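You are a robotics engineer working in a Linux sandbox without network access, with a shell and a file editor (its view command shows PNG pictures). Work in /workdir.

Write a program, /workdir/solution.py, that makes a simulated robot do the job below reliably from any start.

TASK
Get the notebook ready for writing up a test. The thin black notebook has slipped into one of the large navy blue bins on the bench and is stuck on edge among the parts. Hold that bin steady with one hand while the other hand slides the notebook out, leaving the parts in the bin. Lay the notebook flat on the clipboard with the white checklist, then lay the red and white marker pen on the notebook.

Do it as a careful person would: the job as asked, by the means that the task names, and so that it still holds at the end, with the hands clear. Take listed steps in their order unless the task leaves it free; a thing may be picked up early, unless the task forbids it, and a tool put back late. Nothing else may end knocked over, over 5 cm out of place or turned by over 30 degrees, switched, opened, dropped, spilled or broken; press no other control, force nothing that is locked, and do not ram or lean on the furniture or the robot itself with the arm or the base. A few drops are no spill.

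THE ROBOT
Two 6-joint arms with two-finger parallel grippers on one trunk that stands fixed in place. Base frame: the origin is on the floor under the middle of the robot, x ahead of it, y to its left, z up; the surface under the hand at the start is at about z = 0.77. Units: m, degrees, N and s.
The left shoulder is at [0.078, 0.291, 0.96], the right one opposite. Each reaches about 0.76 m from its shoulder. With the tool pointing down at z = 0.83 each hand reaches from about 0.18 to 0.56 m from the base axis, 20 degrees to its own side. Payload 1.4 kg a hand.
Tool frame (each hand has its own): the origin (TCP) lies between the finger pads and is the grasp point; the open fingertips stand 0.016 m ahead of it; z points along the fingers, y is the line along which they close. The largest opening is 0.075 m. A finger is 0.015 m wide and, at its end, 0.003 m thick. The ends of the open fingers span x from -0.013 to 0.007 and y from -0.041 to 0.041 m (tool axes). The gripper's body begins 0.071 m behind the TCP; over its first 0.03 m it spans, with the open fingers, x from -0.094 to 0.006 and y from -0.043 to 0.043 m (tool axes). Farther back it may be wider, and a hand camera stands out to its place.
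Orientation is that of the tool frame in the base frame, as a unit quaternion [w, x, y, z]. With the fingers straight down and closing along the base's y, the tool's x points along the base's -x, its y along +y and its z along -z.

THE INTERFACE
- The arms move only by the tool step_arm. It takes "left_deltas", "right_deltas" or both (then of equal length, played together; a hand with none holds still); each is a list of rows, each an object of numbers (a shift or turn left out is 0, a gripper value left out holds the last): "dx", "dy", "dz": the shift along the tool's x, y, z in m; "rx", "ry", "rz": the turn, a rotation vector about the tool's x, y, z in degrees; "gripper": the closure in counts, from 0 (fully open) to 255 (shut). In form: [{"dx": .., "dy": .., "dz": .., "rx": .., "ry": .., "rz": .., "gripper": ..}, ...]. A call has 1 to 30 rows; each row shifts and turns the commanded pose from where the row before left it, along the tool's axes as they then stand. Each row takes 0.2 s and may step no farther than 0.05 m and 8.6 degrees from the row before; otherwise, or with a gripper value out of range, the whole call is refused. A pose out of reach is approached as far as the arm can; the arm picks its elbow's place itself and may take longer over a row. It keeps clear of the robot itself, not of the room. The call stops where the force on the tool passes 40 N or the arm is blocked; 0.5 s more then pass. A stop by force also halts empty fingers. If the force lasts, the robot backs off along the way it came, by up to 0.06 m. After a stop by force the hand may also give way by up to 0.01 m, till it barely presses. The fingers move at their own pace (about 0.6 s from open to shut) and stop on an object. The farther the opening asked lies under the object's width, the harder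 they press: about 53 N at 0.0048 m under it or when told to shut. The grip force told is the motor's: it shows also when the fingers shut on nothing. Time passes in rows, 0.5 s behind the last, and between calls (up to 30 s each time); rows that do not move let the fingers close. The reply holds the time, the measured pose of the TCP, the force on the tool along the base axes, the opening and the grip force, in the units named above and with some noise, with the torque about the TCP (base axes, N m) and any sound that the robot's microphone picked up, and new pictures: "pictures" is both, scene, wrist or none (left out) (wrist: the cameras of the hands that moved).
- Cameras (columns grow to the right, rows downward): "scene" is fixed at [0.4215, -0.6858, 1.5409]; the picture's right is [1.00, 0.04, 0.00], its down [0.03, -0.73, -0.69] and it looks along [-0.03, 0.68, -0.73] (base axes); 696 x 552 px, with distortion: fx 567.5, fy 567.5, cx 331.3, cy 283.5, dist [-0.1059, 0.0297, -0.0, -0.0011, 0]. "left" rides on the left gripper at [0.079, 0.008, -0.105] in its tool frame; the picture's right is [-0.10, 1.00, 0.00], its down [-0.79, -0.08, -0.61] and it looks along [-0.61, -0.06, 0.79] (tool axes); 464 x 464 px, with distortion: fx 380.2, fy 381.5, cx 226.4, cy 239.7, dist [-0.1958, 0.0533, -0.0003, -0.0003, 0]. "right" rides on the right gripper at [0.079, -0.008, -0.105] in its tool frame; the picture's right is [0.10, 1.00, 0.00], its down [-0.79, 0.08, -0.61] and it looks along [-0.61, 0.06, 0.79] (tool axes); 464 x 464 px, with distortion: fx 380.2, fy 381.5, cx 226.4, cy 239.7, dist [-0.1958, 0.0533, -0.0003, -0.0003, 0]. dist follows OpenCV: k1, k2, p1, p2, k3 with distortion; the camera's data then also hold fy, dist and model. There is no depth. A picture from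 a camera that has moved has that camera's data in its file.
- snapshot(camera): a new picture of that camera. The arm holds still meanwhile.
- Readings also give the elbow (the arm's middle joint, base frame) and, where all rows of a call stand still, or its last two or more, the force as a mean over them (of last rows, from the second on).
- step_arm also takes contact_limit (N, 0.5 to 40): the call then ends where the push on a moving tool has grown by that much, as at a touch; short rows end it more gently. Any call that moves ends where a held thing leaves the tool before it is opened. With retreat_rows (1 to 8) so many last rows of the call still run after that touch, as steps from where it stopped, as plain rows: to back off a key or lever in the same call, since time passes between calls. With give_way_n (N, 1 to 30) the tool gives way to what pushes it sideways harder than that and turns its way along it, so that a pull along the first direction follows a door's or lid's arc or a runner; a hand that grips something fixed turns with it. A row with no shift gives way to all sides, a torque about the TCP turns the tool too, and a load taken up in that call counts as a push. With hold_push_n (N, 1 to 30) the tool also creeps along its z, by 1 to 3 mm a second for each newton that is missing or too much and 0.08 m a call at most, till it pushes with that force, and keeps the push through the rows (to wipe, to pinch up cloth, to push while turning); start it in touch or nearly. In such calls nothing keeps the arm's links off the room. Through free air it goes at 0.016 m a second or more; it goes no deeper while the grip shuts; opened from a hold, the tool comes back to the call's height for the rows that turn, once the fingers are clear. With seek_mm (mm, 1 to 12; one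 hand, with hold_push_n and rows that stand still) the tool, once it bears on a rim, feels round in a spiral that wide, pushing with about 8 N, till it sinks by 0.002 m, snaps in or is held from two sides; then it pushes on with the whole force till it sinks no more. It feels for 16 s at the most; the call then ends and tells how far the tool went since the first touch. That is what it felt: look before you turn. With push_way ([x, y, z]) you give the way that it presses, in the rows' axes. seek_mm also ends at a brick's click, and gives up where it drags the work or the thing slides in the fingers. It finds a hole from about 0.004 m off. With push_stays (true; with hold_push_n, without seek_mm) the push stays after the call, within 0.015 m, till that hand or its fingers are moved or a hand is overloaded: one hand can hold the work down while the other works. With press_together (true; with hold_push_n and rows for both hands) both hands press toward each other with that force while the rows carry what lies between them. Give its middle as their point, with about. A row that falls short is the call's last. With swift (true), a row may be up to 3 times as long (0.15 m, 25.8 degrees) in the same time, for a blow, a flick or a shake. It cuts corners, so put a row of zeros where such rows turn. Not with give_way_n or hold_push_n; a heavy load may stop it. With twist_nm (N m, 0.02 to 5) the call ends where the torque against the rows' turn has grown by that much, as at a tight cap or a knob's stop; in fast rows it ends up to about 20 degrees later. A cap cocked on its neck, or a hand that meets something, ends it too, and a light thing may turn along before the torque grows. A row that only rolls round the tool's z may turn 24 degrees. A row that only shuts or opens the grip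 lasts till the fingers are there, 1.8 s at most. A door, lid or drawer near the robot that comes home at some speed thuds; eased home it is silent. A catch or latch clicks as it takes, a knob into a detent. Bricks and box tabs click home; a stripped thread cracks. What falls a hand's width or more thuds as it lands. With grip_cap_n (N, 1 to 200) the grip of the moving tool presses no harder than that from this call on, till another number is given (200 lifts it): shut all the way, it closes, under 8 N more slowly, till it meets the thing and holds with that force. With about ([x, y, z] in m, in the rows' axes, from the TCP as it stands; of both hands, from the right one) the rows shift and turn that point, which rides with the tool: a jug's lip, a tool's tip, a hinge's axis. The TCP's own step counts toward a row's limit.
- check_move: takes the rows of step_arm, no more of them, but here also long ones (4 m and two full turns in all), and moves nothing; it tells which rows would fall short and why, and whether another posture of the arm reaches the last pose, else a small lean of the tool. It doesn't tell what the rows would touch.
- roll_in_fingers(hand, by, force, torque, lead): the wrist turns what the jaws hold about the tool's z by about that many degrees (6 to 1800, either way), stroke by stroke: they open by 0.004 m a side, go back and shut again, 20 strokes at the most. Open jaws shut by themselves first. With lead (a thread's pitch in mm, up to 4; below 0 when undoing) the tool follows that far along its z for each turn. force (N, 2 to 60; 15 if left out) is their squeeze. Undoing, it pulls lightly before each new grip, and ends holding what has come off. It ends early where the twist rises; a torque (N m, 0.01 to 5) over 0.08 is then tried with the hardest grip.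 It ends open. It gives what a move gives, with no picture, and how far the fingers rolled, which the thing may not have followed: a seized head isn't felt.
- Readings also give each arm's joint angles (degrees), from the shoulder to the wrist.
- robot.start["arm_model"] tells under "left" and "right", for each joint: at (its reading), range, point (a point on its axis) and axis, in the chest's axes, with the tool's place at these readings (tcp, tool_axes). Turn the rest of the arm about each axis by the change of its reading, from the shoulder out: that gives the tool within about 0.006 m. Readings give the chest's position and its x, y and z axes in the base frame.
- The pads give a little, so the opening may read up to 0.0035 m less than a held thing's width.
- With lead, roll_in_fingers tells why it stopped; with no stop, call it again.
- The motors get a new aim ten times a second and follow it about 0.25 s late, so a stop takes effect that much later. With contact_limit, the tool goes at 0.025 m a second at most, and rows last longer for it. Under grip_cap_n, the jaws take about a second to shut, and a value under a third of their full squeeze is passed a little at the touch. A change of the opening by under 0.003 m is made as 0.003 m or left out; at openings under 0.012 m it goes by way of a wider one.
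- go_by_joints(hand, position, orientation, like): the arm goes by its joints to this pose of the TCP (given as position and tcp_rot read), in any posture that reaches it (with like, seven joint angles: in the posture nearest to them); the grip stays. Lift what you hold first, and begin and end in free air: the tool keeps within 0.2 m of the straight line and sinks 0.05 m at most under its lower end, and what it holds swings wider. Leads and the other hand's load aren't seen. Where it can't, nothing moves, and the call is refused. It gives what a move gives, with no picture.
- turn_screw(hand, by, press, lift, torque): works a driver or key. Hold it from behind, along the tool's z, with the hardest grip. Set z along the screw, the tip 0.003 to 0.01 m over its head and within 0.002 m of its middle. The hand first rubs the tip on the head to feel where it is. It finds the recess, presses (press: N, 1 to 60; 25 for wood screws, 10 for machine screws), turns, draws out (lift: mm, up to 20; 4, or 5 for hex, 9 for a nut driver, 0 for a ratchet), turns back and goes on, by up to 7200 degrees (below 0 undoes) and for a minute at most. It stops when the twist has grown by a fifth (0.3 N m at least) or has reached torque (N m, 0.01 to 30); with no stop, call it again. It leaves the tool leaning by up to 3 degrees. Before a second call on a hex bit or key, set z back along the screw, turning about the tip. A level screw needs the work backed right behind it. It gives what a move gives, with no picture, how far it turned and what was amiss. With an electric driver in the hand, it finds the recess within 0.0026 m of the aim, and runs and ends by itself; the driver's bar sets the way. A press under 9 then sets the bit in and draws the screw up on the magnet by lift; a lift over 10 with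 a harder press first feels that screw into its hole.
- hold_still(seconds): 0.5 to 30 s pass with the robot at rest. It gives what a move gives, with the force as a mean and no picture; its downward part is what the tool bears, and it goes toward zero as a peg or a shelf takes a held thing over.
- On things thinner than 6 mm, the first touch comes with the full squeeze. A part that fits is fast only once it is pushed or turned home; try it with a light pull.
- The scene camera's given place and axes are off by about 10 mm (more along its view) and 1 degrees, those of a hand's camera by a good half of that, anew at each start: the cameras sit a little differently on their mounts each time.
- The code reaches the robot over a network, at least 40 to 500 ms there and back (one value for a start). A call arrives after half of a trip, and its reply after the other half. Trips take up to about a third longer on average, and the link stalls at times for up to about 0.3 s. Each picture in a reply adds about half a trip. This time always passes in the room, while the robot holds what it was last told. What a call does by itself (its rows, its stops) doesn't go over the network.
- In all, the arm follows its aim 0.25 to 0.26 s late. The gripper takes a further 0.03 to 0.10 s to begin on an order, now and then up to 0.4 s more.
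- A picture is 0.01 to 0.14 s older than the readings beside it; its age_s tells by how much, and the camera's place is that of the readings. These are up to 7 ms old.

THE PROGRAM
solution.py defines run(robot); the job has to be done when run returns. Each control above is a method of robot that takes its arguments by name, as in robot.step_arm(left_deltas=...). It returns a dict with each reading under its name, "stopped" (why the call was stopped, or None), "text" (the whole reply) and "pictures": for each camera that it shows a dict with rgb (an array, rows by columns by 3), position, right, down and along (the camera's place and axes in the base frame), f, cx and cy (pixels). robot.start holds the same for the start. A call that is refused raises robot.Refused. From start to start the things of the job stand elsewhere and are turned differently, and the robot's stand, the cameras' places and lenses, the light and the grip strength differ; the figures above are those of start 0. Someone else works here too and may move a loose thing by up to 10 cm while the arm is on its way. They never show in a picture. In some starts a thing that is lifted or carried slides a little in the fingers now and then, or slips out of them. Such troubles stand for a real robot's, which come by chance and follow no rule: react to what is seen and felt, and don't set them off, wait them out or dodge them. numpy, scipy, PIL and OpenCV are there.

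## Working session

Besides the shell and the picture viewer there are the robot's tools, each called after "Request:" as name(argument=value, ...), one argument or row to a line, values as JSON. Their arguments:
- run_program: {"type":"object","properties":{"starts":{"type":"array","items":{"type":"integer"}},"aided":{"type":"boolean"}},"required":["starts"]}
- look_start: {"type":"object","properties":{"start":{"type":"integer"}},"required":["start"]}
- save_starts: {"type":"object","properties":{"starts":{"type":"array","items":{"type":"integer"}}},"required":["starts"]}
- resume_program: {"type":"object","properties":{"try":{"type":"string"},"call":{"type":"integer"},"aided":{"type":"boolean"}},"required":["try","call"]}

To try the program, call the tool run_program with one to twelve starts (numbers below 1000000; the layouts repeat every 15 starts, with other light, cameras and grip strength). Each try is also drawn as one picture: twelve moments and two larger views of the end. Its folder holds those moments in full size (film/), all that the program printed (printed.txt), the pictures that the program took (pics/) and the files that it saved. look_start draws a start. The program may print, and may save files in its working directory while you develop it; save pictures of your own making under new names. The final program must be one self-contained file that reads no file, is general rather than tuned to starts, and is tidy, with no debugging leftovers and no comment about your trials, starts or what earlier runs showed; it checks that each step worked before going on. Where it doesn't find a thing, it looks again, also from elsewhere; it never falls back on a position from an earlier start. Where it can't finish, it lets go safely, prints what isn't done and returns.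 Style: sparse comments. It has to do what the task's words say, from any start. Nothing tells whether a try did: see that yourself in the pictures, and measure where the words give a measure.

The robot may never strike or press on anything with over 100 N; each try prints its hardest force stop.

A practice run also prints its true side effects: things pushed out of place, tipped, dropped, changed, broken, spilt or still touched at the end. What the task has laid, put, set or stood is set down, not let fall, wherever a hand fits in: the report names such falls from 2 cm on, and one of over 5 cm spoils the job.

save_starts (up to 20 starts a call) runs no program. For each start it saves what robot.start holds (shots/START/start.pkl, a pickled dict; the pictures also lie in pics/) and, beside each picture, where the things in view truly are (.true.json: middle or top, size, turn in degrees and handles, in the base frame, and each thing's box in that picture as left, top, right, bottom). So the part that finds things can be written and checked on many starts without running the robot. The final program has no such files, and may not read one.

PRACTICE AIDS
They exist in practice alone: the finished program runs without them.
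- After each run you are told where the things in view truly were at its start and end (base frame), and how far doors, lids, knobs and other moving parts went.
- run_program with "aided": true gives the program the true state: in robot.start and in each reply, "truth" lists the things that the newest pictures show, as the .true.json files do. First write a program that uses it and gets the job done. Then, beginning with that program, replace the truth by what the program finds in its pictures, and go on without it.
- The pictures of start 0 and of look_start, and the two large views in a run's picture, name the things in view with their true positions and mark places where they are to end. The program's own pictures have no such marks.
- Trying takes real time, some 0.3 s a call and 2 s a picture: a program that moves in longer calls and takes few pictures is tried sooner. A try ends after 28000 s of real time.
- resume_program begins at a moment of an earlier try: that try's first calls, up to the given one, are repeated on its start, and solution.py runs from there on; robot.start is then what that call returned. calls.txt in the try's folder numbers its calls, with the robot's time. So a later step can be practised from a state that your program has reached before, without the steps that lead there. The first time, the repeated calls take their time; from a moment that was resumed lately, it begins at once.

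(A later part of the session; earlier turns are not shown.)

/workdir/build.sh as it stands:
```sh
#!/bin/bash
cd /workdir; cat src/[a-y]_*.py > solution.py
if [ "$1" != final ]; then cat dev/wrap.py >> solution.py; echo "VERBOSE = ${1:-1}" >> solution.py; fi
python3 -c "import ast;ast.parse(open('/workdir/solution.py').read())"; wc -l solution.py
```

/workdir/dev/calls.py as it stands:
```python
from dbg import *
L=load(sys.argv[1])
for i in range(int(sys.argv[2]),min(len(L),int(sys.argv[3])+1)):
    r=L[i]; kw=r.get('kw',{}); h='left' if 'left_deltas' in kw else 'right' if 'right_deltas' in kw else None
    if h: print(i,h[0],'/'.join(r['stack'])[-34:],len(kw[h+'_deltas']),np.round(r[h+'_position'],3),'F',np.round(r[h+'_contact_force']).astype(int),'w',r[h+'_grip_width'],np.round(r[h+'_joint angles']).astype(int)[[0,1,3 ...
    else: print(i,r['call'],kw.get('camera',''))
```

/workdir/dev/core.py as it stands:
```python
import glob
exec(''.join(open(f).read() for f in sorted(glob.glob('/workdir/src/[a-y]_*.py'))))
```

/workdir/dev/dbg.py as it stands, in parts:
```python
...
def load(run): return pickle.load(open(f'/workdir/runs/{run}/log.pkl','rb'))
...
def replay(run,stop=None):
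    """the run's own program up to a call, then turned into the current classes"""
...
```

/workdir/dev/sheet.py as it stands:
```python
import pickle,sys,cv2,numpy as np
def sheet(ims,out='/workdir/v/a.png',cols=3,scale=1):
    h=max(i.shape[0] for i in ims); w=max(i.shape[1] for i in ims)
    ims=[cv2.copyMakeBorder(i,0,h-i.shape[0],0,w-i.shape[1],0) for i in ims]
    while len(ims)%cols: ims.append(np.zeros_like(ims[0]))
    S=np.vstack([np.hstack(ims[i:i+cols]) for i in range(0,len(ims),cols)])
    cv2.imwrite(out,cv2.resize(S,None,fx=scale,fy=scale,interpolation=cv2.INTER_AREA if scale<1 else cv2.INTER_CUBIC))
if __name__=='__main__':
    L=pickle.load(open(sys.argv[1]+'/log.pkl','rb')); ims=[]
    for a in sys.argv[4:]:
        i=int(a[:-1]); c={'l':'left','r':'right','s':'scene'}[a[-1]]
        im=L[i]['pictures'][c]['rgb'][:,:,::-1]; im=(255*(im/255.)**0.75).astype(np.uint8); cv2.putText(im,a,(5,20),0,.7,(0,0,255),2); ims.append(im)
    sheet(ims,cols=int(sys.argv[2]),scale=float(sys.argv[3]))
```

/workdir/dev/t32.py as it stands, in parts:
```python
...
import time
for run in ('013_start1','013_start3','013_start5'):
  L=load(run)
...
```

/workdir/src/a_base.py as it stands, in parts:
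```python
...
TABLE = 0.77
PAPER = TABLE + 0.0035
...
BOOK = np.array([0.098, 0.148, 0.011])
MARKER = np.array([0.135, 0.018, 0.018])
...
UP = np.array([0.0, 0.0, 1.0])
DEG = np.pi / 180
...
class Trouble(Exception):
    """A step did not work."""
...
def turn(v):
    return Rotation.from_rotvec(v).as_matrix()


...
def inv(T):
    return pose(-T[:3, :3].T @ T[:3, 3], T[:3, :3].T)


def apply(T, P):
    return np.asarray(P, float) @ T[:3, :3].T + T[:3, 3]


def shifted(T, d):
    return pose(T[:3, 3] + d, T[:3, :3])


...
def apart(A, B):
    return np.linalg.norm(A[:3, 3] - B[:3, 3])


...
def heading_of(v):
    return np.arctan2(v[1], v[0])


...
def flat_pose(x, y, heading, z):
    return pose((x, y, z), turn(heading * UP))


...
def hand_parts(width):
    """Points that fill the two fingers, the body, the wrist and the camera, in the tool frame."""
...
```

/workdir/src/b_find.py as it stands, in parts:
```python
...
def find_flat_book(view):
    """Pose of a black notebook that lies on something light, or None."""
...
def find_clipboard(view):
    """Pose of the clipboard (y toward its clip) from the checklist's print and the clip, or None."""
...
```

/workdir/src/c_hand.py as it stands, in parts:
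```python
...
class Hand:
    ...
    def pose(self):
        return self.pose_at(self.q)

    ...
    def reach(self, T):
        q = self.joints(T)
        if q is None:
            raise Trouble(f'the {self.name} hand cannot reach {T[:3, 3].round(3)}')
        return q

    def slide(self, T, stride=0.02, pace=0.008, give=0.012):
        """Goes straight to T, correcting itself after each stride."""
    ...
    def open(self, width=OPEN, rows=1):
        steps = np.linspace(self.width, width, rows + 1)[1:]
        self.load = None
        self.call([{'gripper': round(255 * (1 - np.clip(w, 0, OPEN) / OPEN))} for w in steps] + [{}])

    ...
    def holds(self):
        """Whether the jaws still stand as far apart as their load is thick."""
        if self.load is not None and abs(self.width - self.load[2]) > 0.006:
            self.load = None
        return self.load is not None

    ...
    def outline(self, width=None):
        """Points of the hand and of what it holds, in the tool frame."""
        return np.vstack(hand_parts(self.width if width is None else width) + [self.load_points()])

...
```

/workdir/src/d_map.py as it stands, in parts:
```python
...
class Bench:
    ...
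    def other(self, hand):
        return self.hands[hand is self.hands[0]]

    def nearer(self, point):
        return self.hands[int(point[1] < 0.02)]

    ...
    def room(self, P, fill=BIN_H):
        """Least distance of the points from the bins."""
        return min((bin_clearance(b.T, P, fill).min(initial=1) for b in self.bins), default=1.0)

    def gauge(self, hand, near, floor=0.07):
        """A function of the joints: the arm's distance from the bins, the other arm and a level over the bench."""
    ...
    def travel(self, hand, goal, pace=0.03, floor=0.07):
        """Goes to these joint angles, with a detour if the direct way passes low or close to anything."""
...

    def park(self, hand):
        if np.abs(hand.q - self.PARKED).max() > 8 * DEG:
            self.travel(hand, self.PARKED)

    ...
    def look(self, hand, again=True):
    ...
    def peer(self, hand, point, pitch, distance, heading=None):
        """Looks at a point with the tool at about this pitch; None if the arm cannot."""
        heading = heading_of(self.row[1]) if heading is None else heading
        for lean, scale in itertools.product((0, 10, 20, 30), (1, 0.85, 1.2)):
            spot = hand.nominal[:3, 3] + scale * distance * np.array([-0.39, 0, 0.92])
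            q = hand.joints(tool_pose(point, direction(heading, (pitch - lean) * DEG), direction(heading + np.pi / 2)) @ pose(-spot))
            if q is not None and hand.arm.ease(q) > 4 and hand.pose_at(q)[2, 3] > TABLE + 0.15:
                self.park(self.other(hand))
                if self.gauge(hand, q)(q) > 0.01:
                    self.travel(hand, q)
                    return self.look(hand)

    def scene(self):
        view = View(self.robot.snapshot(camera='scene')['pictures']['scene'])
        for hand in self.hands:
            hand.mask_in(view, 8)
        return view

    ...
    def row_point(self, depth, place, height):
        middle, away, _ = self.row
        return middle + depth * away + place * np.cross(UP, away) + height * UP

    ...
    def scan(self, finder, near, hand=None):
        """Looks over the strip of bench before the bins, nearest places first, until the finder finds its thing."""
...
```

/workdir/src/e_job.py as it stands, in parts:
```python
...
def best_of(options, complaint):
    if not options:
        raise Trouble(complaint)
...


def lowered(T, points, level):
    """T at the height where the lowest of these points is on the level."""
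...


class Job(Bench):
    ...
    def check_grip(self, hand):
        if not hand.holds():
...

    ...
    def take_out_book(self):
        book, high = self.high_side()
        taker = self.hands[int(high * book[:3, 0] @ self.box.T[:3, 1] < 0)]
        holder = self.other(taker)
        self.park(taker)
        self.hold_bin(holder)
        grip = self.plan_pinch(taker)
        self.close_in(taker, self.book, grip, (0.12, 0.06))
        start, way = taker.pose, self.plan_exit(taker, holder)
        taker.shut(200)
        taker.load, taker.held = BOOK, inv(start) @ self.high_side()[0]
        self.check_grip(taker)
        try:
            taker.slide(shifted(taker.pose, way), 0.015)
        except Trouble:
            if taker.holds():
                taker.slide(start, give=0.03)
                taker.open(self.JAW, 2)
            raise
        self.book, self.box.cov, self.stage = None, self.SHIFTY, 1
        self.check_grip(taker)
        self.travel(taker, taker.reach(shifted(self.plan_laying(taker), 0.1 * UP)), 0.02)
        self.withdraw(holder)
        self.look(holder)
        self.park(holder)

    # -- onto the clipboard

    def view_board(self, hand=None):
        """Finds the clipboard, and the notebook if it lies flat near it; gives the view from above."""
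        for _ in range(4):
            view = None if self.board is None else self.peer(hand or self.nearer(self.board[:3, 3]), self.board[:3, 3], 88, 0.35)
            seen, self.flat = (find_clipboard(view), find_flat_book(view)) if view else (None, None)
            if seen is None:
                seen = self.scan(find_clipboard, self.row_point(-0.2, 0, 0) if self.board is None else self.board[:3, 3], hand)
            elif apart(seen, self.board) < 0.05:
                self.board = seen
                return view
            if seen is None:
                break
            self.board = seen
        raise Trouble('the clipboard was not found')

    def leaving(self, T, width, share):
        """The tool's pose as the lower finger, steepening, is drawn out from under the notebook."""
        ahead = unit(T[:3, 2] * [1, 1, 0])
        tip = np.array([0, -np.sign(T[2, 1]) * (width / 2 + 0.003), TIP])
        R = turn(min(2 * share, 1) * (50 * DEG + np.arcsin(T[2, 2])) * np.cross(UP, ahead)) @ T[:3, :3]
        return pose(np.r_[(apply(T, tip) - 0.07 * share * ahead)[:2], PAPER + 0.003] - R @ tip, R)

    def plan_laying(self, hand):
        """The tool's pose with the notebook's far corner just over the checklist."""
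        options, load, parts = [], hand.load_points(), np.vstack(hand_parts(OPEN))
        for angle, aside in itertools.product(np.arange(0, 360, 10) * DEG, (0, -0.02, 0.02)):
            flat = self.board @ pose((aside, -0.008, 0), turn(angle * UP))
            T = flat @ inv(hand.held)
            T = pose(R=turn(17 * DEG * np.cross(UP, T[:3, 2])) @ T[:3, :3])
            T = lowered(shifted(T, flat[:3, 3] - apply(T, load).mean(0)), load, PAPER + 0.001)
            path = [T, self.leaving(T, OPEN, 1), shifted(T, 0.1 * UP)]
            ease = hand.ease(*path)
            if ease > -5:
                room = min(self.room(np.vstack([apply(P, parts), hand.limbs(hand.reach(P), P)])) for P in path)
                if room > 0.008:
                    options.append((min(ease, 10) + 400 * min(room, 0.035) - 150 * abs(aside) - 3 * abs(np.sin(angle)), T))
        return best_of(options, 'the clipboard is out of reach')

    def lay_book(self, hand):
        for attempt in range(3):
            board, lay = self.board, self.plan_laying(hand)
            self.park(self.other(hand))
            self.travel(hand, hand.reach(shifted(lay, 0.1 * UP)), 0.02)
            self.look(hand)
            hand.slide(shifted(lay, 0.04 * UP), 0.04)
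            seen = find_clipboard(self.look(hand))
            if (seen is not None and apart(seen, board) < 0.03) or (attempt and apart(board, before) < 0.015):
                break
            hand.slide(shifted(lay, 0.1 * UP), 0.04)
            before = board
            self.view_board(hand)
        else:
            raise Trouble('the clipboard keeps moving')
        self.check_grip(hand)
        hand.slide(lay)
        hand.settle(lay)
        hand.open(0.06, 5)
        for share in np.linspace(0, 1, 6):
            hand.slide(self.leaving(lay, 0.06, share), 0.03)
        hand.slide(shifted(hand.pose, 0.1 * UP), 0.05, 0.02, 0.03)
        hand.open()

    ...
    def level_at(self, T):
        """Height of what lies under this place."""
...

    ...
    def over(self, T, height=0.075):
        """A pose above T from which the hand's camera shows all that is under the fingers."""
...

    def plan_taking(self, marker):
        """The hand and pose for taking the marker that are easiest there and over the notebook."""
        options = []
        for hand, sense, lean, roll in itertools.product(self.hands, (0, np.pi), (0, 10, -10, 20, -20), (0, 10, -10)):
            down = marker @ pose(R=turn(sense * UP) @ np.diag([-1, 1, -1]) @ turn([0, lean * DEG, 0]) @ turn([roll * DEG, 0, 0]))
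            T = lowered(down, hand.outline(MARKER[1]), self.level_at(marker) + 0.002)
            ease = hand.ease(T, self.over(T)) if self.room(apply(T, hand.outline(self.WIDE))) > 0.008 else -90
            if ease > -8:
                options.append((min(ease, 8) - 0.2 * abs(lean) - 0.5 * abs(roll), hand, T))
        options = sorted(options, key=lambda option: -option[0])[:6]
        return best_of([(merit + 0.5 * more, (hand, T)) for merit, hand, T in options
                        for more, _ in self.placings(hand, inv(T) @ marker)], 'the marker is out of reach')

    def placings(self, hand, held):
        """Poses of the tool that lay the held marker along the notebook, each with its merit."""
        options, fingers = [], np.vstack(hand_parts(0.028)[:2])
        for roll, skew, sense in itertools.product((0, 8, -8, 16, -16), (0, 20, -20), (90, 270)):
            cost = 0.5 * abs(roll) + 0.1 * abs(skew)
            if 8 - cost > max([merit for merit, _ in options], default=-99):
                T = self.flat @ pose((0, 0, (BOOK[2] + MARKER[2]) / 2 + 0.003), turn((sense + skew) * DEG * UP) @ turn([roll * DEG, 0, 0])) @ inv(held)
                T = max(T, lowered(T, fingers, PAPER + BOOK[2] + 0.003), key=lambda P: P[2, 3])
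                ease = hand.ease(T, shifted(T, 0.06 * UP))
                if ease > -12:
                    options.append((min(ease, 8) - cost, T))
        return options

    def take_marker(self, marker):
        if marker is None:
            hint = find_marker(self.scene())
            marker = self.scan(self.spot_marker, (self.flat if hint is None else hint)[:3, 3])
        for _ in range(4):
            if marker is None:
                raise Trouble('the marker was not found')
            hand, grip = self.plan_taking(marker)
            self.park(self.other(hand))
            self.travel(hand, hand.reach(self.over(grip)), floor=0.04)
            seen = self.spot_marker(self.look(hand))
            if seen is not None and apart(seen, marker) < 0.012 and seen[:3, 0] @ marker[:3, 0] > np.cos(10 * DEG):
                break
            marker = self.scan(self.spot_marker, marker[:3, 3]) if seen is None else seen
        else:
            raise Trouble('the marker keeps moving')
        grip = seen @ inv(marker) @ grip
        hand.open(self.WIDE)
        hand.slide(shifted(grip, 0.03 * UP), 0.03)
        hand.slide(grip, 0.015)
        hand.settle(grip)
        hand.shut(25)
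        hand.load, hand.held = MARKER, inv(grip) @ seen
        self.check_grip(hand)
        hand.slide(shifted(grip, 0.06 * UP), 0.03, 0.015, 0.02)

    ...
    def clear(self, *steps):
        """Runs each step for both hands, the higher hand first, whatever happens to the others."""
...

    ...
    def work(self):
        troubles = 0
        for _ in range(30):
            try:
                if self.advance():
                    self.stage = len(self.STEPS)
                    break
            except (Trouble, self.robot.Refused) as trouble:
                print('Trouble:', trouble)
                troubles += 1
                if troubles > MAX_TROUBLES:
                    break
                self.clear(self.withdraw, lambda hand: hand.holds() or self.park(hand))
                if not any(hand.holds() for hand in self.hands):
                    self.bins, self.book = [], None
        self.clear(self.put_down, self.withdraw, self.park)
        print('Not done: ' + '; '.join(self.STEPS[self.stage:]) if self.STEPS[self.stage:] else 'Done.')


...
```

View /workdir/v/a.png

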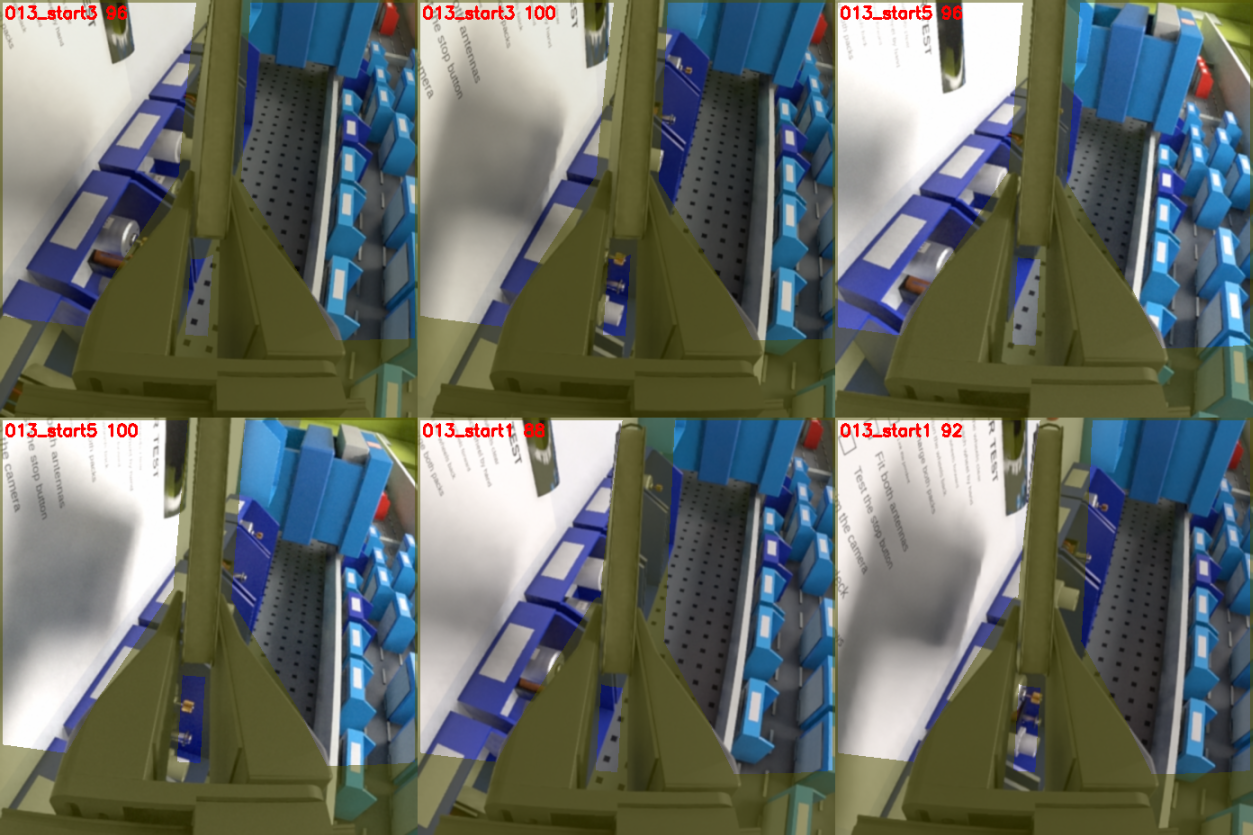

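```bash
cd /workdir && python3 - <<'E'
p='src/d_map.py'; s=open(p).read()
s=s.replace('''    def park(self, hand):
        if np.abs(hand.q - self.PARKED).max() > 8 * DEG:''','''    def park(self, hand):
        """Takes an empty hand out of the way."""
        if not hand.holds() and np.abs(hand.q - self.PARKED).max() > 8 * DEG:''')
s=s.replace("if self.gauge(hand, q)(q) > 0.01:","if self.gauge(hand, q)(q) > 0.02:")
open(p,'w').write(s)

p='src/e_job.py'; s=open(p).read()
a=s.index("    def view_board(self, hand=None):"); b=s.index("    def leaving(")
s=s[:a]+'''    def view_board(self, hand=None):
        """Finds the clipboard, and the notebook if it lies flat near it; a hand that is named looks on from its own side."""
        for _ in range(4):
            view, near = None, self.row_point(-0.2, 0, 0) if self.board is None else self.board[:3, 3]
            if self.board is not None:
                view = self.peer(hand, near, 75, 0.38, heading_of(near - hand.arm.points[0])) if hand else self.peer(self.nearer(near), near, 88, 0.35)
            seen, self.flat = (find_clipboard(view), find_flat_book(view)) if view else (None, None)
            if seen is None:
                seen = self.scan(find_clipboard, near, hand)
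            elif apart(seen, self.board) < 0.05:
                self.board = seen
                return view
            if seen is None:
                break
            self.board = seen
        raise Trouble('the clipboard was not found')

'''+s[b:]
s=s.replace("itertools.product(np.arange(0, 360, 10) * DEG, (0, -0.02, 0.02))","itertools.product(np.arange(0, 360, 5) * DEG, (0, -0.02, 0.02))")
s=s.replace("turn(17 * DEG * np.cross(UP, T[:3, 2]))","turn(20 * DEG * np.cross(UP, T[:3, 2]))")
a=s.index("    def lay_book(self, hand):"); b=s.index("        self.check_grip(hand)\n        hand.slide(lay)")
s=s[:a]+'''    def lay_book(self, hand):
        for _ in range(4):
            board, lay = self.board, self.plan_laying(hand)
            self.travel(hand, hand.reach(shifted(lay, 0.1 * UP)), 0.02)
            self.look(hand)
            hand.slide(shifted(lay, 0.04 * UP), 0.04)
            self.look(hand)
            self.check_grip(hand)
            self.view_board(self.other(hand))
            if apart(board, self.board) < 0.02:
                break
        else:
            raise Trouble('the clipboard keeps moving')
'''+s[b:]
s=s.replace('''        self.look(holder)
        self.park(holder)
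''','''        self.look(holder)
''')
a=s.index("    def plan_taking(self, marker):"); b=s.index("    def take_marker(self, marker):")
s=s[:a]+'''    def plan_taking(self, marker):
        """The hand and pose for taking the marker that are easiest there and over the notebook."""
        takings, options = [], []
        for hand, sense, lean, roll in itertools.product(self.hands, (0, np.pi), range(-30, 31, 10), (0, 10, -10)):
            down = marker @ pose(R=turn(sense * UP) @ np.diag([-1, 1, -1]) @ turn([0, lean * DEG, 0]) @ turn([roll * DEG, 0, 0]))
            T = lowered(down, hand.outline(0.03), self.level_at(marker) + 0.002)
            ease = hand.ease(T, self.over(T))
            if ease > -8 and self.room(apply(T, hand.outline(self.WIDE))) > 0.008:
                takings.append((min(ease, 8) - 0.15 * abs(lean) - 0.5 * abs(roll), hand, T))
        for merit, hand, T in sorted(takings, key=lambda taking: -taking[0]):
            best = max([option[0] for option in options], default=-99)
            options += [(merit + more, (hand, T)) for more, _ in self.placings(hand, inv(T) @ marker, best - merit)]
        return best_of(options, 'the marker is out of reach')

    def placings(self, hand, held, least=-99):
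        """Poses of the tool that lay the held marker on the notebook, best along it, with merits above the least."""
        options, fingers = [], np.vstack(hand_parts(0.028)[:2])
        for roll, skew, sense in itertools.product((0, 8, -8, 16, -16), (0, 15, -15, 30, -30, 45, -45, 60, -60), (90, 270)):
            cost = 0.4 * abs(roll) + (skew / 18) ** 2
            if 8 - cost > max([least] + [merit for merit, _ in options]):
                T = self.flat @ pose((0, 0, (BOOK[2] + MARKER[2]) / 2 + 0.003), turn((sense + skew) * DEG * UP) @ turn([roll * DEG, 0, 0])) @ inv(held)
                T = max(T, lowered(T, fingers, PAPER + BOOK[2] + 0.003), key=lambda P: P[2, 3])
                ease = hand.ease(T, shifted(T, 0.06 * UP))
                if ease > -15:
                    options.append((min(ease, 8) - cost, T))
        return options

'''+s[b:]
s=s.replace('''            if seen is None:
                self.view_board(hand)
                if self.flat is None:
                    raise Trouble('the notebook is not on the clipboard')
            moved, self.flat = (1, self.flat) if seen is None else (apart(seen, self.flat), seen)
            if moved < 0.015:
                break
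''','''            before = self.flat
            if seen is None:
                self.view_board(self.other(hand))
            else:
                self.flat = seen
            if self.flat is None:
                self.flat = before
                raise Trouble('the notebook is not on the clipboard')
            if apart(before, self.flat) < 0.02:
                break
''')
s=s.replace("self.clear(self.withdraw, lambda hand: hand.holds() or self.park(hand))","self.clear(self.withdraw, self.park)")
open(p,'w').write(s)
E
cd dev && cat > t33.py <<'E'
from dbg import *
from core import *
import time,glob
j=replay('013_start5',131); l,r=j.hands
j.flat=j.board@pose((0,-0.008,BOOK[2]/2),turn(320*DEG*UP)); j.book=None
for f in sorted(glob.glob('/workdir/shots/*/pics/*scene.true.json'),key=lambda f:int(f.split('/')[3]))[:15]:
    J=json.load(open(f)); 
    if f.split('/')[3]=='0': print(str(J)[:300])
    things=J['things'] if isinstance(J,dict) else J
    m=[t for t in things if 'marker' in t['name']]
    if not m: continue
    m=m[0]; p=m.get('middle'); marker=flat_pose(p[0],p[1],m['turn']*DEG,TABLE+.009)
    t=time.time()
    try: h,T=j.plan_taking(marker)
    except Trouble as e: print(p,e); continue
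    t=time.time()-t
    o=max(j.placings(h,inv(T)@marker),key=lambda o:o[0]); P=o[1]@inv(T)@marker
    print(f.split('/')[3],np.round(p[:2],3),round(m['turn']),h.name,'lean',round(np.arcsin(T[2,0])/DEG),'roll',round(np.arcsin(T[2,1])/DEG),'ease',round(h.ease(T,j.over(T))),'| merit',round(o[0]),'roll',round(np.arcsin(o[1][2,1])/DEG),'skew',round(np.arccos(abs(P[:3,0]@j.flat[:3,1]))/DEG),'ease',round(h.ease(o[1])),round(h.ease(j.over(o[1],0.11))),'cam looks',round(heading_of(-o[1][:,0])/DEG),round(t,1),'s')
E
python3 t33.py
```

```text
ended End() 131
{'time_s': 0.0, 'things': [{'name': 'large navy bin', 'centre': [0.714, 0.065, 0.82], 'size': [0.115, 0.2, 0.1], 'yaw': -116.0, 'tilt': 0, 'foot_top_z': [0.77, 0.87], 'box': [444, 201, 560, 268]}, {'name': 'notebook', 'centre': [0.687, 0.088, 0.836], 'size': [0.105, 0.148, 0.013], 'yaw': -98.0, 'tilTraceback (most recent call last):
  File "/workdir/dev/t33.py", line 12, in <module>
    m=m[0]; p=m.get('middle'); marker=flat_pose(p[0],p[1],m['turn']*DEG,TABLE+.009)
                                                ~^^^
TypeError: 'NoneType' object is not subscriptable
```

```bash
cd /workdir/dev && sed -i "s/m.get('middle')/m['centre']/; s/m\['turn'\]/m['yaw']/g; s/if f.split('\/')\[3\]=='0': print(str(J)\[:300\])//" t33.py && python3 t33.py
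```

```text
ended End() 131/workdir/dev/t33.py:18: RuntimeWarning: invalid value encountered in arccos
  print(f.split('/')[3],np.round(p[:2],3),round(m['yaw']),h.name,'lean',round(np.arcsin(T[2,0])/DEG),'roll',round(np.arcsin(T[2,1])/DEG),'ease',round(h.ease(T,j.over(T))),'| merit',round(o[0]),'roll',round(np.arcsin(o[1][2,1])/DEG),'skew',round(np.arccos(abs(P[:3,0]@j.flat[:3,1]))/DEG),'ease',round(h.ease(o[1])),round(h.ease(j.over(o[1],0.11))),'cam looks',round(heading_of(-o[1][:,0])/DEG),round(t,1),'s')
Traceback (most recent call last):
  File "/workdir/dev/t33.py", line 18, in <module>
    print(f.split('/')[3],np.round(p[:2],3),round(m['yaw']),h.name,'lean',round(np.arcsin(T[2,0])/DEG),'roll',round(np.arcsin(T[2,1])/DEG),'ease',round(h.ease(T,j.over(T))),'| merit',round(o[0]),'roll',round(np.arcsin(o[1][2,1])/DEG),'skew',round(np.arccos(abs(P[:3,0]@j.flat[:3,1]))/DEG),'ease',round(h.ease(o[1])),round(h.ease(j.over(o[1],0.11))),'cam looks',round(heading_of(-o[1][:,0])/DEG),round(t,1),'s')
                                                                                                                                                                                                                                                 ~~~~~^^^^^^^^^^^^^^^^^^^^^^^^^^^^^^^^^^^^^^^^^^
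ValueError: cannot convert float NaN to integer
```

```bash
cd /workdir/dev && sed -i "s/np.arccos(abs(P\[:3,0\]@j.flat\[:3,1\]))/np.arccos(min(1,abs(P[:3,0]@j.flat[:3,1])))/" t33.py && python3 t33.py
```

```text
ended End() 131
0 [0.458 0.092] 16 right lean -30 roll 0 ease 20 | merit 8 roll 0 skew 0 ease 15 24 cam looks 23 0.8 s
1 [0.395 0.065] 178 right lean -10 roll 0 ease 13 | merit 8 roll 0 skew 0 ease 37 33 cam looks 23 0.8 s
2 [0.463 0.13 ] -36 left lean 0 roll 0 ease 22 | merit 2 roll 16 skew 0 ease 25 7 cam looks -157 0.8 s
3 [0.464 0.191] 29 left lean 10 roll 0 ease 15 | merit 4 roll 8 skew 15 ease 12 -15 cam looks -170 0.8 s
4 [0.424 0.115] 20 right lean -30 roll 0 ease 24 | merit 8 roll 0 skew 0 ease 15 24 cam looks 23 0.8 s
5 [0.508 0.286] 112 left lean 10 roll 0 ease 10 | merit 4 roll 8 skew 15 ease 12 -15 cam looks -170 1.2 s
6 [0.485 0.184] 90 left lean 10 roll 0 ease 19 | merit 4 roll 8 skew 15 ease 12 -15 cam looks -170 1.4 s
7 [0.463 0.183] -108 left lean 10 roll 0 ease 30 | merit 4 roll 8 skew 15 ease 12 -15 cam looks -170 1.4 s
8 [0.403 0.056] 5 right lean -10 roll 0 ease 14 | merit 8 roll 0 skew 0 ease 37 33 cam looks 23 0.8 s
9 [0.512 0.152] -74 left lean 0 roll 0 ease 16 | merit 2 roll 16 skew 0 ease 25 7 cam looks -157 0.9 s
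10 [0.497 0.198] -87 left lean 10 roll 0 ease 19 | merit 4 roll 8 skew 15 ease 12 -15 cam looks -170 1.3 s
11 [0.436 0.143] 89 left lean 10 roll 0 ease 13 | merit 4 roll 8 skew 15 ease 12 -15 cam looks -170 1.3 s
12 [0.516 0.08 ] 6 left lean -10 roll 0 ease 14 | merit 2 roll 16 skew 0 ease 22 -1 cam looks -159 0.8 s
13 [0.426 0.098] 28 right lean -20 roll 0 ease 8 | merit 8 roll 0 skew 0 ease 26 35 cam looks 23 0.8 s
14 [0.442 0.056] -174 right lean -20 roll 0 ease 18 | merit 8 roll 0 skew 0 ease 26 35 cam looks 23 0.8 s
```

```bash
cd /workdir && ./build.sh 0
```

```text
1442 solution.py
```

Request:
run_program(
  starts=[16,18,20,28],
)

```text
start 16: the program ran to its end; ended at 292 s after 163 calls; force stops 0; side effects: none; picture: runs/014_start16/film.png
truly, at the start (base frame, m): large navy bin middle [0.714, 0.065, 0.82], turned -116.0 degrees; notebook middle [0.687, 0.088, 0.836], turned -98.0 degrees; clipboard middle [0.355, -0.168, 0.779], turned -26.0 degrees; marker pen middle [0.395, 0.065, 0.779], turned 178.0 degrees; small motor middle [0.502, -0.233, 0.811], turned -116.0 degrees; nylon bush middle [0.56, -0.111, 0.811], turned -116.0 degrees; small solenoid middle [0.595, -0.038, 0.811], turned -116.0 degrees; small solenoid middle [0.552, -0.255, 0.811], turned -116.0 degrees; small motor middle [0.6, -0.155, 0.811], turned -116.0 degrees; small solenoid middle [0.433, -0.377, 0.811], turned -116.0 degrees; large navy bin middle [0.552, -0.273, 0.82], turned -116.0 degrees; large navy bin middle [0.606, -0.161, 0.82], turned -116.0 degrees; small motor middle [0.654, 0.084, 0.811], turned -116.0 degrees; nylon bush middle [0.645, -0.062, 0.811], turned -116.0 degrees; nylon bush middle [0.489, -0.387, 0.811], turned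 -116.0 degrees; nylon bush middle [0.598, -0.287, 0.811], turned -116.0 degrees
truly, at the end (base frame, m): large navy bin middle [0.715, 0.064, 0.82], turned -115.0 degrees; notebook middle [0.345, -0.178, 0.78], turned -75.0 degrees; clipboard middle [0.355, -0.168, 0.779], turned -26.0 degrees; marker pen middle [0.344, -0.18, 0.796], turned -167.0 degrees; wooden strip middle [0.23, -0.48, 0.775], turned -116.0 degrees; small solenoid middle [0.433, -0.377, 0.811], turned -116.0 degrees; nylon bush middle [0.489, -0.387, 0.811], turned -116.0 degrees; large navy bin middle [0.498, -0.386, 0.82], turned -116.0 degrees; small motor middle [0.537, -0.415, 0.811], turned -116.0 degrees; small motor middle [0.502, -0.233, 0.811], turned -116.0 degrees; small solenoid middle [0.552, -0.255, 0.811], turned -116.0 degrees; large navy bin middle [0.552, -0.273, 0.82], turned -116.0 degrees; small sky blue bin middle [0.634, -0.496, 1.074], turned -116.0 degrees; nylon bush middle [0.598, -0.287, 0.811], turned -116.0 degrees
truly, parts that move: top workshop drawer slides from 0 (shut) to 400 (open) mm: 0 at the start, 0 to 0 on the way, 0 at the end
Done.
calls 164 time 292.4

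start 18: the program ran to its end; ended at 460 s after 237 calls; force stops 0; side effects: marker was dropped, not set down; marker pen was let fall 6 cm into its place; picture: runs/014_start18/film.png
truly, at the start (base frame, m): large navy bin middle [0.714, 0.065, 0.82], turned -116.0 degrees; notebook middle [0.687, 0.088, 0.836], turned -98.0 degrees; clipboard middle [0.355, -0.168, 0.779], turned -26.0 degrees; marker pen middle [0.464, 0.191, 0.779], turned 29.0 degrees; small motor middle [0.502, -0.233, 0.811], turned -116.0 degrees; nylon bush middle [0.56, -0.111, 0.811], turned -116.0 degrees; small solenoid middle [0.433, -0.377, 0.811], turned -116.0 degrees; small solenoid middle [0.552, -0.255, 0.811], turned -116.0 degrees; small solenoid middle [0.595, -0.038, 0.811], turned -116.0 degrees; small motor middle [0.6, -0.155, 0.811], turned -116.0 degrees; large navy bin middle [0.552, -0.273, 0.82], turned -116.0 degrees; nylon bush middle [0.489, -0.387, 0.811], turned -116.0 degrees; large navy bin middle [0.606, -0.161, 0.82], turned -116.0 degrees; large navy bin middle [0.498, -0.386, 0.82], turned -116.0 degrees; nylon bush middle [0.598, -0.287, 0.811], turned -116.0 degrees; nylon bush middle [0.645, -0.062, 0.811], turned -116.0 degrees
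truly, at the end (base frame, m): large navy bin middle [0.715, 0.065, 0.82], turned -116.0 degrees; notebook middle [0.358, -0.175, 0.78], turned -62.0 degrees; clipboard middle [0.355, -0.168, 0.779], turned -26.0 degrees; marker pen middle [0.35, -0.181, 0.795], turned 28.0 degrees; wooden strip middle [0.23, -0.48, 0.775], turned -116.0 degrees; small solenoid middle [0.433, -0.377, 0.811], turned -116.0 degrees; nylon bush middle [0.489, -0.387, 0.811], turned -116.0 degrees; large navy bin middle [0.498, -0.386, 0.82], turned -116.0 degrees; small motor middle [0.537, -0.415, 0.811], turned -116.0 degrees; small motor middle [0.502, -0.233, 0.811], turned -116.0 degrees; small solenoid middle [0.552, -0.255, 0.811], turned -116.0 degrees; large navy bin middle [0.552, -0.273, 0.82], turned -116.0 degrees; small sky blue bin middle [0.634, -0.496, 1.074], turned -116.0 degrees; nylon bush middle [0.598, -0.287, 0.811], turned -116.0 degrees
truly, parts that move: top workshop drawer slides from 0 (shut) to 400 (open) mm: 0 at the start, 0 to 0 on the way, 0 at the end
Trouble: the left hand does not hold its load
# 205 lay_marker/travel/follow ['right hand out of reach, approached as far as the arm can: row 4 (row 4: the arm would mee']
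Trouble: the right arm was stopped: out of reach
# 208 clear/withdraw/slide/follow ['right hand out of reach, approached as far as the arm can: row 3 (row 3: the arm would mee']
Trouble: the right arm was stopped: out of reach
# 216 lay_marker/travel/follow ['right hand out of reach, approached as far as the arm can: row 4 (row 4: the arm would mee']
Trouble: the right arm was stopped: out of reach
# 220 clear/withdraw/slide/follow ['right hand out of reach, approached as far as the arm can: row 1 (row 1: the arm would mee']
Trouble: the right arm was stopped: out of reach
# 228 lay_marker/travel/follow ['right hand out of reach, approached as far as the arm can: row 4 (row 4: the arm would mee']
Trouble: the right arm was stopped: out of reach
# 229 clear/put_down/slide/follow ['right hand out of reach, approached as far as the arm can: row 1 (row 1: the arm would mee']
Trouble: the right arm was stopped: out of reach
Not done: lay the marker on the notebook
calls 238 time 460.2

start 20: the program ran to its end; ended at 281 s after 152 calls; force stops 0; side effects: none; picture: runs/014_start20/film.png
truly, at the start (base frame, m): large navy bin middle [0.714, 0.065, 0.82], turned -116.0 degrees; notebook middle [0.687, 0.088, 0.836], turned -98.0 degrees; clipboard middle [0.355, -0.168, 0.779], turned -26.0 degrees; marker pen middle [0.508, 0.286, 0.779], turned 112.0 degrees; small solenoid middle [0.433, -0.377, 0.811], turned -116.0 degrees; nylon bush middle [0.489, -0.387, 0.811], turned -116.0 degrees; small motor middle [0.502, -0.232, 0.811], turned -116.0 degrees; large navy bin middle [0.499, -0.386, 0.82], turned -116.0 degrees; small solenoid middle [0.552, -0.255, 0.811], turned -116.0 degrees; large navy bin middle [0.553, -0.273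, 0.82], turned -116.0 degrees; small motor middle [0.537, -0.415, 0.811], turned -116.0 degrees; nylon bush middle [0.598, -0.287, 0.811], turned -116.0 degrees; nylon bush middle [0.56, -0.111, 0.811], turned -116.0 degrees; small motor middle [0.6, -0.155, 0.811], turned -116.0 degrees; large navy bin middle [0.606, -0.16, 0.82], turned -116.0 degrees; small solenoid middle [0.645, -0.189, 0.811], turned -116.0 degrees
truly, at the end (base frame, m): large navy bin middle [0.715, 0.065, 0.82], turned -116.0 degrees; notebook middle [0.352, -0.178, 0.78], turned -61.0 degrees; clipboard middle [0.355, -0.168, 0.779], turned -25.0 degrees; marker pen middle [0.343, -0.184, 0.796], turned -151.0 degrees; wooden strip middle [0.23, -0.48, 0.775], turned -115.0 degrees; small solenoid middle [0.433, -0.377, 0.811], turned -116.0 degrees; nylon bush middle [0.489, -0.387, 0.811], turned -116.0 degrees; large navy bin middle [0.499, -0.386, 0.82], turned -116.0 degrees; small motor middle [0.537, -0.415, 0.811], turned -116.0 degrees; small motor middle [0.502, -0.232, 0.811], turned -116.0 degrees; small solenoid middle [0.552, -0.255, 0.811], turned -116.0 degrees; large navy bin middle [0.553, -0.273, 0.82], turned -116.0 degrees; small sky blue bin middle [0.634, -0.496, 1.074], turned -116.0 degrees; nylon bush middle [0.598, -0.287, 0.811], turned -116.0 degrees
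truly, parts that move: top workshop drawer slides from 0 (shut) to 400 (open) mm: 0 at the start, 0 to 0 on the way, 0 at the end
Done.
calls 153 time 280.7

start 28: the program ran to its end; ended at 271 s after 152 calls; force stops 0; side effects: none; picture: runs/014_start28/film.png
truly, at the start (base frame, m): large navy bin middle [0.714, 0.065, 0.82], turned -116.0 degrees; notebook middle [0.687, 0.088, 0.836], turned -98.0 degrees; clipboard middle [0.355, -0.168, 0.779], turned -26.0 degrees; marker pen middle [0.426, 0.098, 0.779], turned 28.0 degrees; small motor middle [0.502, -0.233, 0.811], turned -116.0 degrees; nylon bush middle [0.56, -0.111, 0.811], turned -116.0 degrees; small solenoid middle [0.433, -0.377, 0.811], turned -116.0 degrees; small solenoid middle [0.552, -0.255, 0.811], turned -116.0 degrees; small solenoid middle [0.595, -0.038, 0.811], turned -116.0 degrees; small motor middle [0.6, -0.155, 0.811], turned -116.0 degrees; large navy bin middle [0.552, -0.273, 0.82], turned -116.0 degrees; large navy bin middle [0.606, -0.161, 0.82], turned -116.0 degrees; small motor middle [0.654, 0.084, 0.811], turned -116.0 degrees; nylon bush middle [0.489, -0.387, 0.811], turned -116.0 degrees; nylon bush middle [0.645, -0.062, 0.811], turned -116.0 degrees; large navy bin middle [0.498, -0.386, 0.82], turned -116.0 degrees
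truly, at the end (base frame, m): large navy bin middle [0.714, 0.064, 0.82], turned -115.0 degrees; notebook middle [0.352, -0.175, 0.78], turned -72.0 degrees; clipboard middle [0.355, -0.168, 0.779], turned -26.0 degrees; marker pen middle [0.352, -0.178, 0.796], turned 16.0 degrees; wooden strip middle [0.23, -0.48, 0.775], turned -116.0 degrees; small solenoid middle [0.433, -0.377, 0.811], turned -116.0 degrees; nylon bush middle [0.489, -0.387, 0.811], turned -116.0 degrees; large navy bin middle [0.498, -0.386, 0.82], turned -116.0 degrees; small motor middle [0.537, -0.415, 0.811], turned -116.0 degrees; small motor middle [0.502, -0.233, 0.811], turned -116.0 degrees; small solenoid middle [0.552, -0.255, 0.811], turned -116.0 degrees; large navy bin middle [0.552, -0.273, 0.82], turned -116.0 degrees; small sky blue bin middle [0.634, -0.496, 1.074], turned -116.0 degrees; nylon bush middle [0.598, -0.287, 0.811], turned -116.0 degrees
truly, parts that move: top workshop drawer slides from 0 (shut) to 400 (open) mm: 0 at the start, 0 to 0 on the way, 0 at the end
Done.
calls 153 time 271.0
```

```bash
cd /workdir/dev && python3 calls.py 014_start18 140 208 | grep -v "snapshot\|/picture"; python3 - <<'E'
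import pickle
L=pickle.load(open('/workdir/runs/014_start18/log.pkl','rb'))
print([l for l in L[205]['text'].split('\n') if 'reach' in l])
for i,r in enumerate(L):
    if 'sound' in r.get('text','') or 'left the' in r.get('text',''): print(i,[l for l in r['text'].split('\n') if 'sound' in l or 'left the' in l])
E
```

```text
140 l take_marker/settle/follow 1 [0.468 0.195 0.789] F [-4  0  1] w 0.05 [12 51 75 55 94 41] 
141 l take_marker/settle/follow 1 [0.468 0.194 0.786] F [-3  1  2] w 0.05 [12 51 75 54 94 41] 
142 l take_marker/shut 3 [0.466 0.194 0.784] F [0 0 0] w 0.0 [12 52 75 55 94 41] 
143 r clear/withdraw/open 2 [ 0.25  -0.41   1.012] F [ 2 -1  1] w 0.0748 [-30 -16 110  70  90   0] 
144 l clear/withdraw/open 3 [0.469 0.192 0.784] F [0 0 1] w 0.0339 [12 52 75 54 94 42] 
145 l clear/withdraw/slide/follow 3 [0.467 0.194 0.806] F [ 6 -2 -2] w 0.0339 [12 50 73 58 94 42] 
146 l clear/withdraw/slide/follow 3 [0.469 0.191 0.83 ] F [ 7 -2 -1] w 0.0339 [12 48 71 62 94 41] 
147 l clear/withdraw/slide/follow 3 [0.468 0.192 0.852] F [ 2  0 -3] w 0.0339 [12 46 69 65 94 42] 
148 l clear/withdraw/slide/follow 3 [0.469 0.194 0.875] F [ 1  0 -3] w 0.0339 [12 46 65 71 94 42] 
149 l clear/withdraw/open 2 [0.47  0.194 0.875] F [ 1 -1 -2] w 0.0749 [12 46 65 71 94 41] 
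150 l clear/park/travel/follow 22 [0.249 0.41  1.013] F [1 0 3] w 0.0749 [-30 -16 110  70  90   0] 
152 r _bins/adds_bins/peer/travel/follow 12 [ 0.44  -0.113  0.995] F [-1 -1  0] w 0.0748 [ 27  28  66  72 104  51] 
155 r _bins/adds_bins/peer/travel/follow 6 [ 0.368 -0.25   0.994] F [6 2 3] w 0.0748 [ 11  -1 102  60 101  34] 
158 r _bins/adds_bins/peer/travel/follow 5 [ 0.309 -0.363  0.998] F [3 1 0] w 0.0748 [-14 -14 113  59  94  11] 
161 r _bins/adds_bins/peer/travel/follow 3 [ 0.257 -0.371  1.04 ] F [ 1  1 -1] w 0.0748 [-20 -24 110  71  92   6] 
164 r _bins/adds_bins/peer/travel/follow 16 [0.454 0.035 0.94 ] F [ -8 -12  -4] w 0.0748 [ 48  51  42  73 127  69] 
167 r /adds_bins/peer/park/travel/follow 18 [ 0.247 -0.409  1.003] F [1 1 1] w 0.0748 [-30 -16 113  68  91   0] 
168 l _bins/adds_bins/peer/travel/follow 30 [0.521 0.176 0.983] F [2 0 2] w 0.0749 [16 32 64 58 91 -3] 
169 l _bins/adds_bins/peer/travel/follow 5 [0.536 0.099 0.962] F [ 6 -2  3] w 0.0749 [24 41 55 56 91 -4] 
172 l _bins/adds_bins/peer/travel/follow 5 [0.544 0.242 1.006] F [ 4 -1 -1] w 0.0749 [  6  36  53  65  84 -19] 
175 l view_board/peer/park/travel/follow 30 [0.31  0.404 1.026] F [4 1 2] w 0.0749 [-23  -6  99  69  89  -4] 
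176 l view_board/peer/park/travel/follow 7 [0.251 0.409 1.012] F [2 0 1] w 0.0749 [-30 -15 110  70  90   0] 
177 r view_board/peer/travel/follow 10 [ 0.305 -0.127  0.997] F [-6 -4 -4] w 0.0748 [28  8 92 76 89 54] 
181 r arker/scan/peer/park/travel/follow 10 [ 0.25  -0.408  1.011] F [3 0 3] w 0.0748 [-29 -16 110  70  90   0] 
182 l ake_marker/scan/peer/travel/follow 12 [0.368 0.128 0.978] F [-6  4 -3] w 0.0749 [31 25 74 78 95  2] 
185 l take_marker/park/travel/follow 12 [0.249 0.409 1.01 ] F [ 0 -2  0] w 0.0749 [-30 -16 111  70  90   0] 
186 r take_marker/travel/follow 21 [0.438 0.091 0.873] F [ 1 -1  2] w 0.0748 [47 44 71 32 95  8] 
189 r take_marker/open 2 [0.437 0.092 0.873] F [-3 -4  0] w 0.0498 [47 44 71 32 95  8] 
190 r take_marker/slide/follow 4 [0.452 0.106 0.855] F [-6 -7  0] w 0.0498 [47 50 65 32 95  8] 
191 r take_marker/slide/follow 4 [0.46  0.115 0.834] F [-5 -5  0] w 0.0498 [47 55 60 32 95  8] 
192 r take_marker/slide/follow 2 [0.462 0.117 0.825] F [-1 -1  2] w 0.0498 [47 56 61 30 95  8] 
193 r take_marker/slide/follow 2 [0.46  0.116 0.812] F [-4 -3  2] w 0.0498 [47 57 62 28 95  8] 
194 r take_marker/slide/follow 2 [0.462 0.117 0.803] F [-6 -6  2] w 0.0498 [47 58 62 27 95  8] 
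195 r take_marker/shut 3 [0.461 0.116 0.8  ] F [-3 -3  1] w 0.0158 [47 58 63 26 95  8] 
196 r take_marker/slide/follow 2 [0.459 0.115 0.816] F [ 0  0 -5] w 0.0158 [47 57 61 30 95  8] 
197 r take_marker/slide/follow 2 [0.463 0.118 0.845] F [-1 -2 -2] w 0.0158 [47 55 58 33 95  8] 
198 r take_marker/slide/follow 2 [0.462 0.116 0.864] F [ 4  4 -1] w 0.0158 [47 54 56 37 95  8] 
199 r lay_marker/travel/follow 18 [ 0.336 -0.185  0.928] F [4 2 1] w 0.0158 [ 21 -13 132  28  85 -10] 
202 l rker/view_board/peer/travel/follow 18 [ 0.296 -0.063  1.   ] F [-7 10 -6] w 0.0749 [59 37 51 79 94 -2] 
205 r lay_marker/travel/follow 4 [ 0.352 -0.172  0.885] F [ 1 -1  2] w 0.0157 [ 22  -5 135  16  85  -9] 
206 l clear/withdraw/open 2 [ 0.296 -0.063  1.   ] F [-3  5 -2] w 0.0749 [59 37 51 79 94 -2] 
207 r clear/withdraw/slide/follow 4 [ 0.35  -0.174  0.912] F [-1  1 -4] w 0.0157 [ 22  -8 131  24  85  -9] 
208 r clear/withdraw/slide/follow 5 [ 0.351 -0.173  0.928] F [ 0  0 -2] w 0.0157 [ 22  -9 128  28  85  -9] 
['right hand out of reach, approached as far as the arm can: row 4 (row 4: the arm would meet the other arm; short by 0.016 m and 0.0 degrees)']
```

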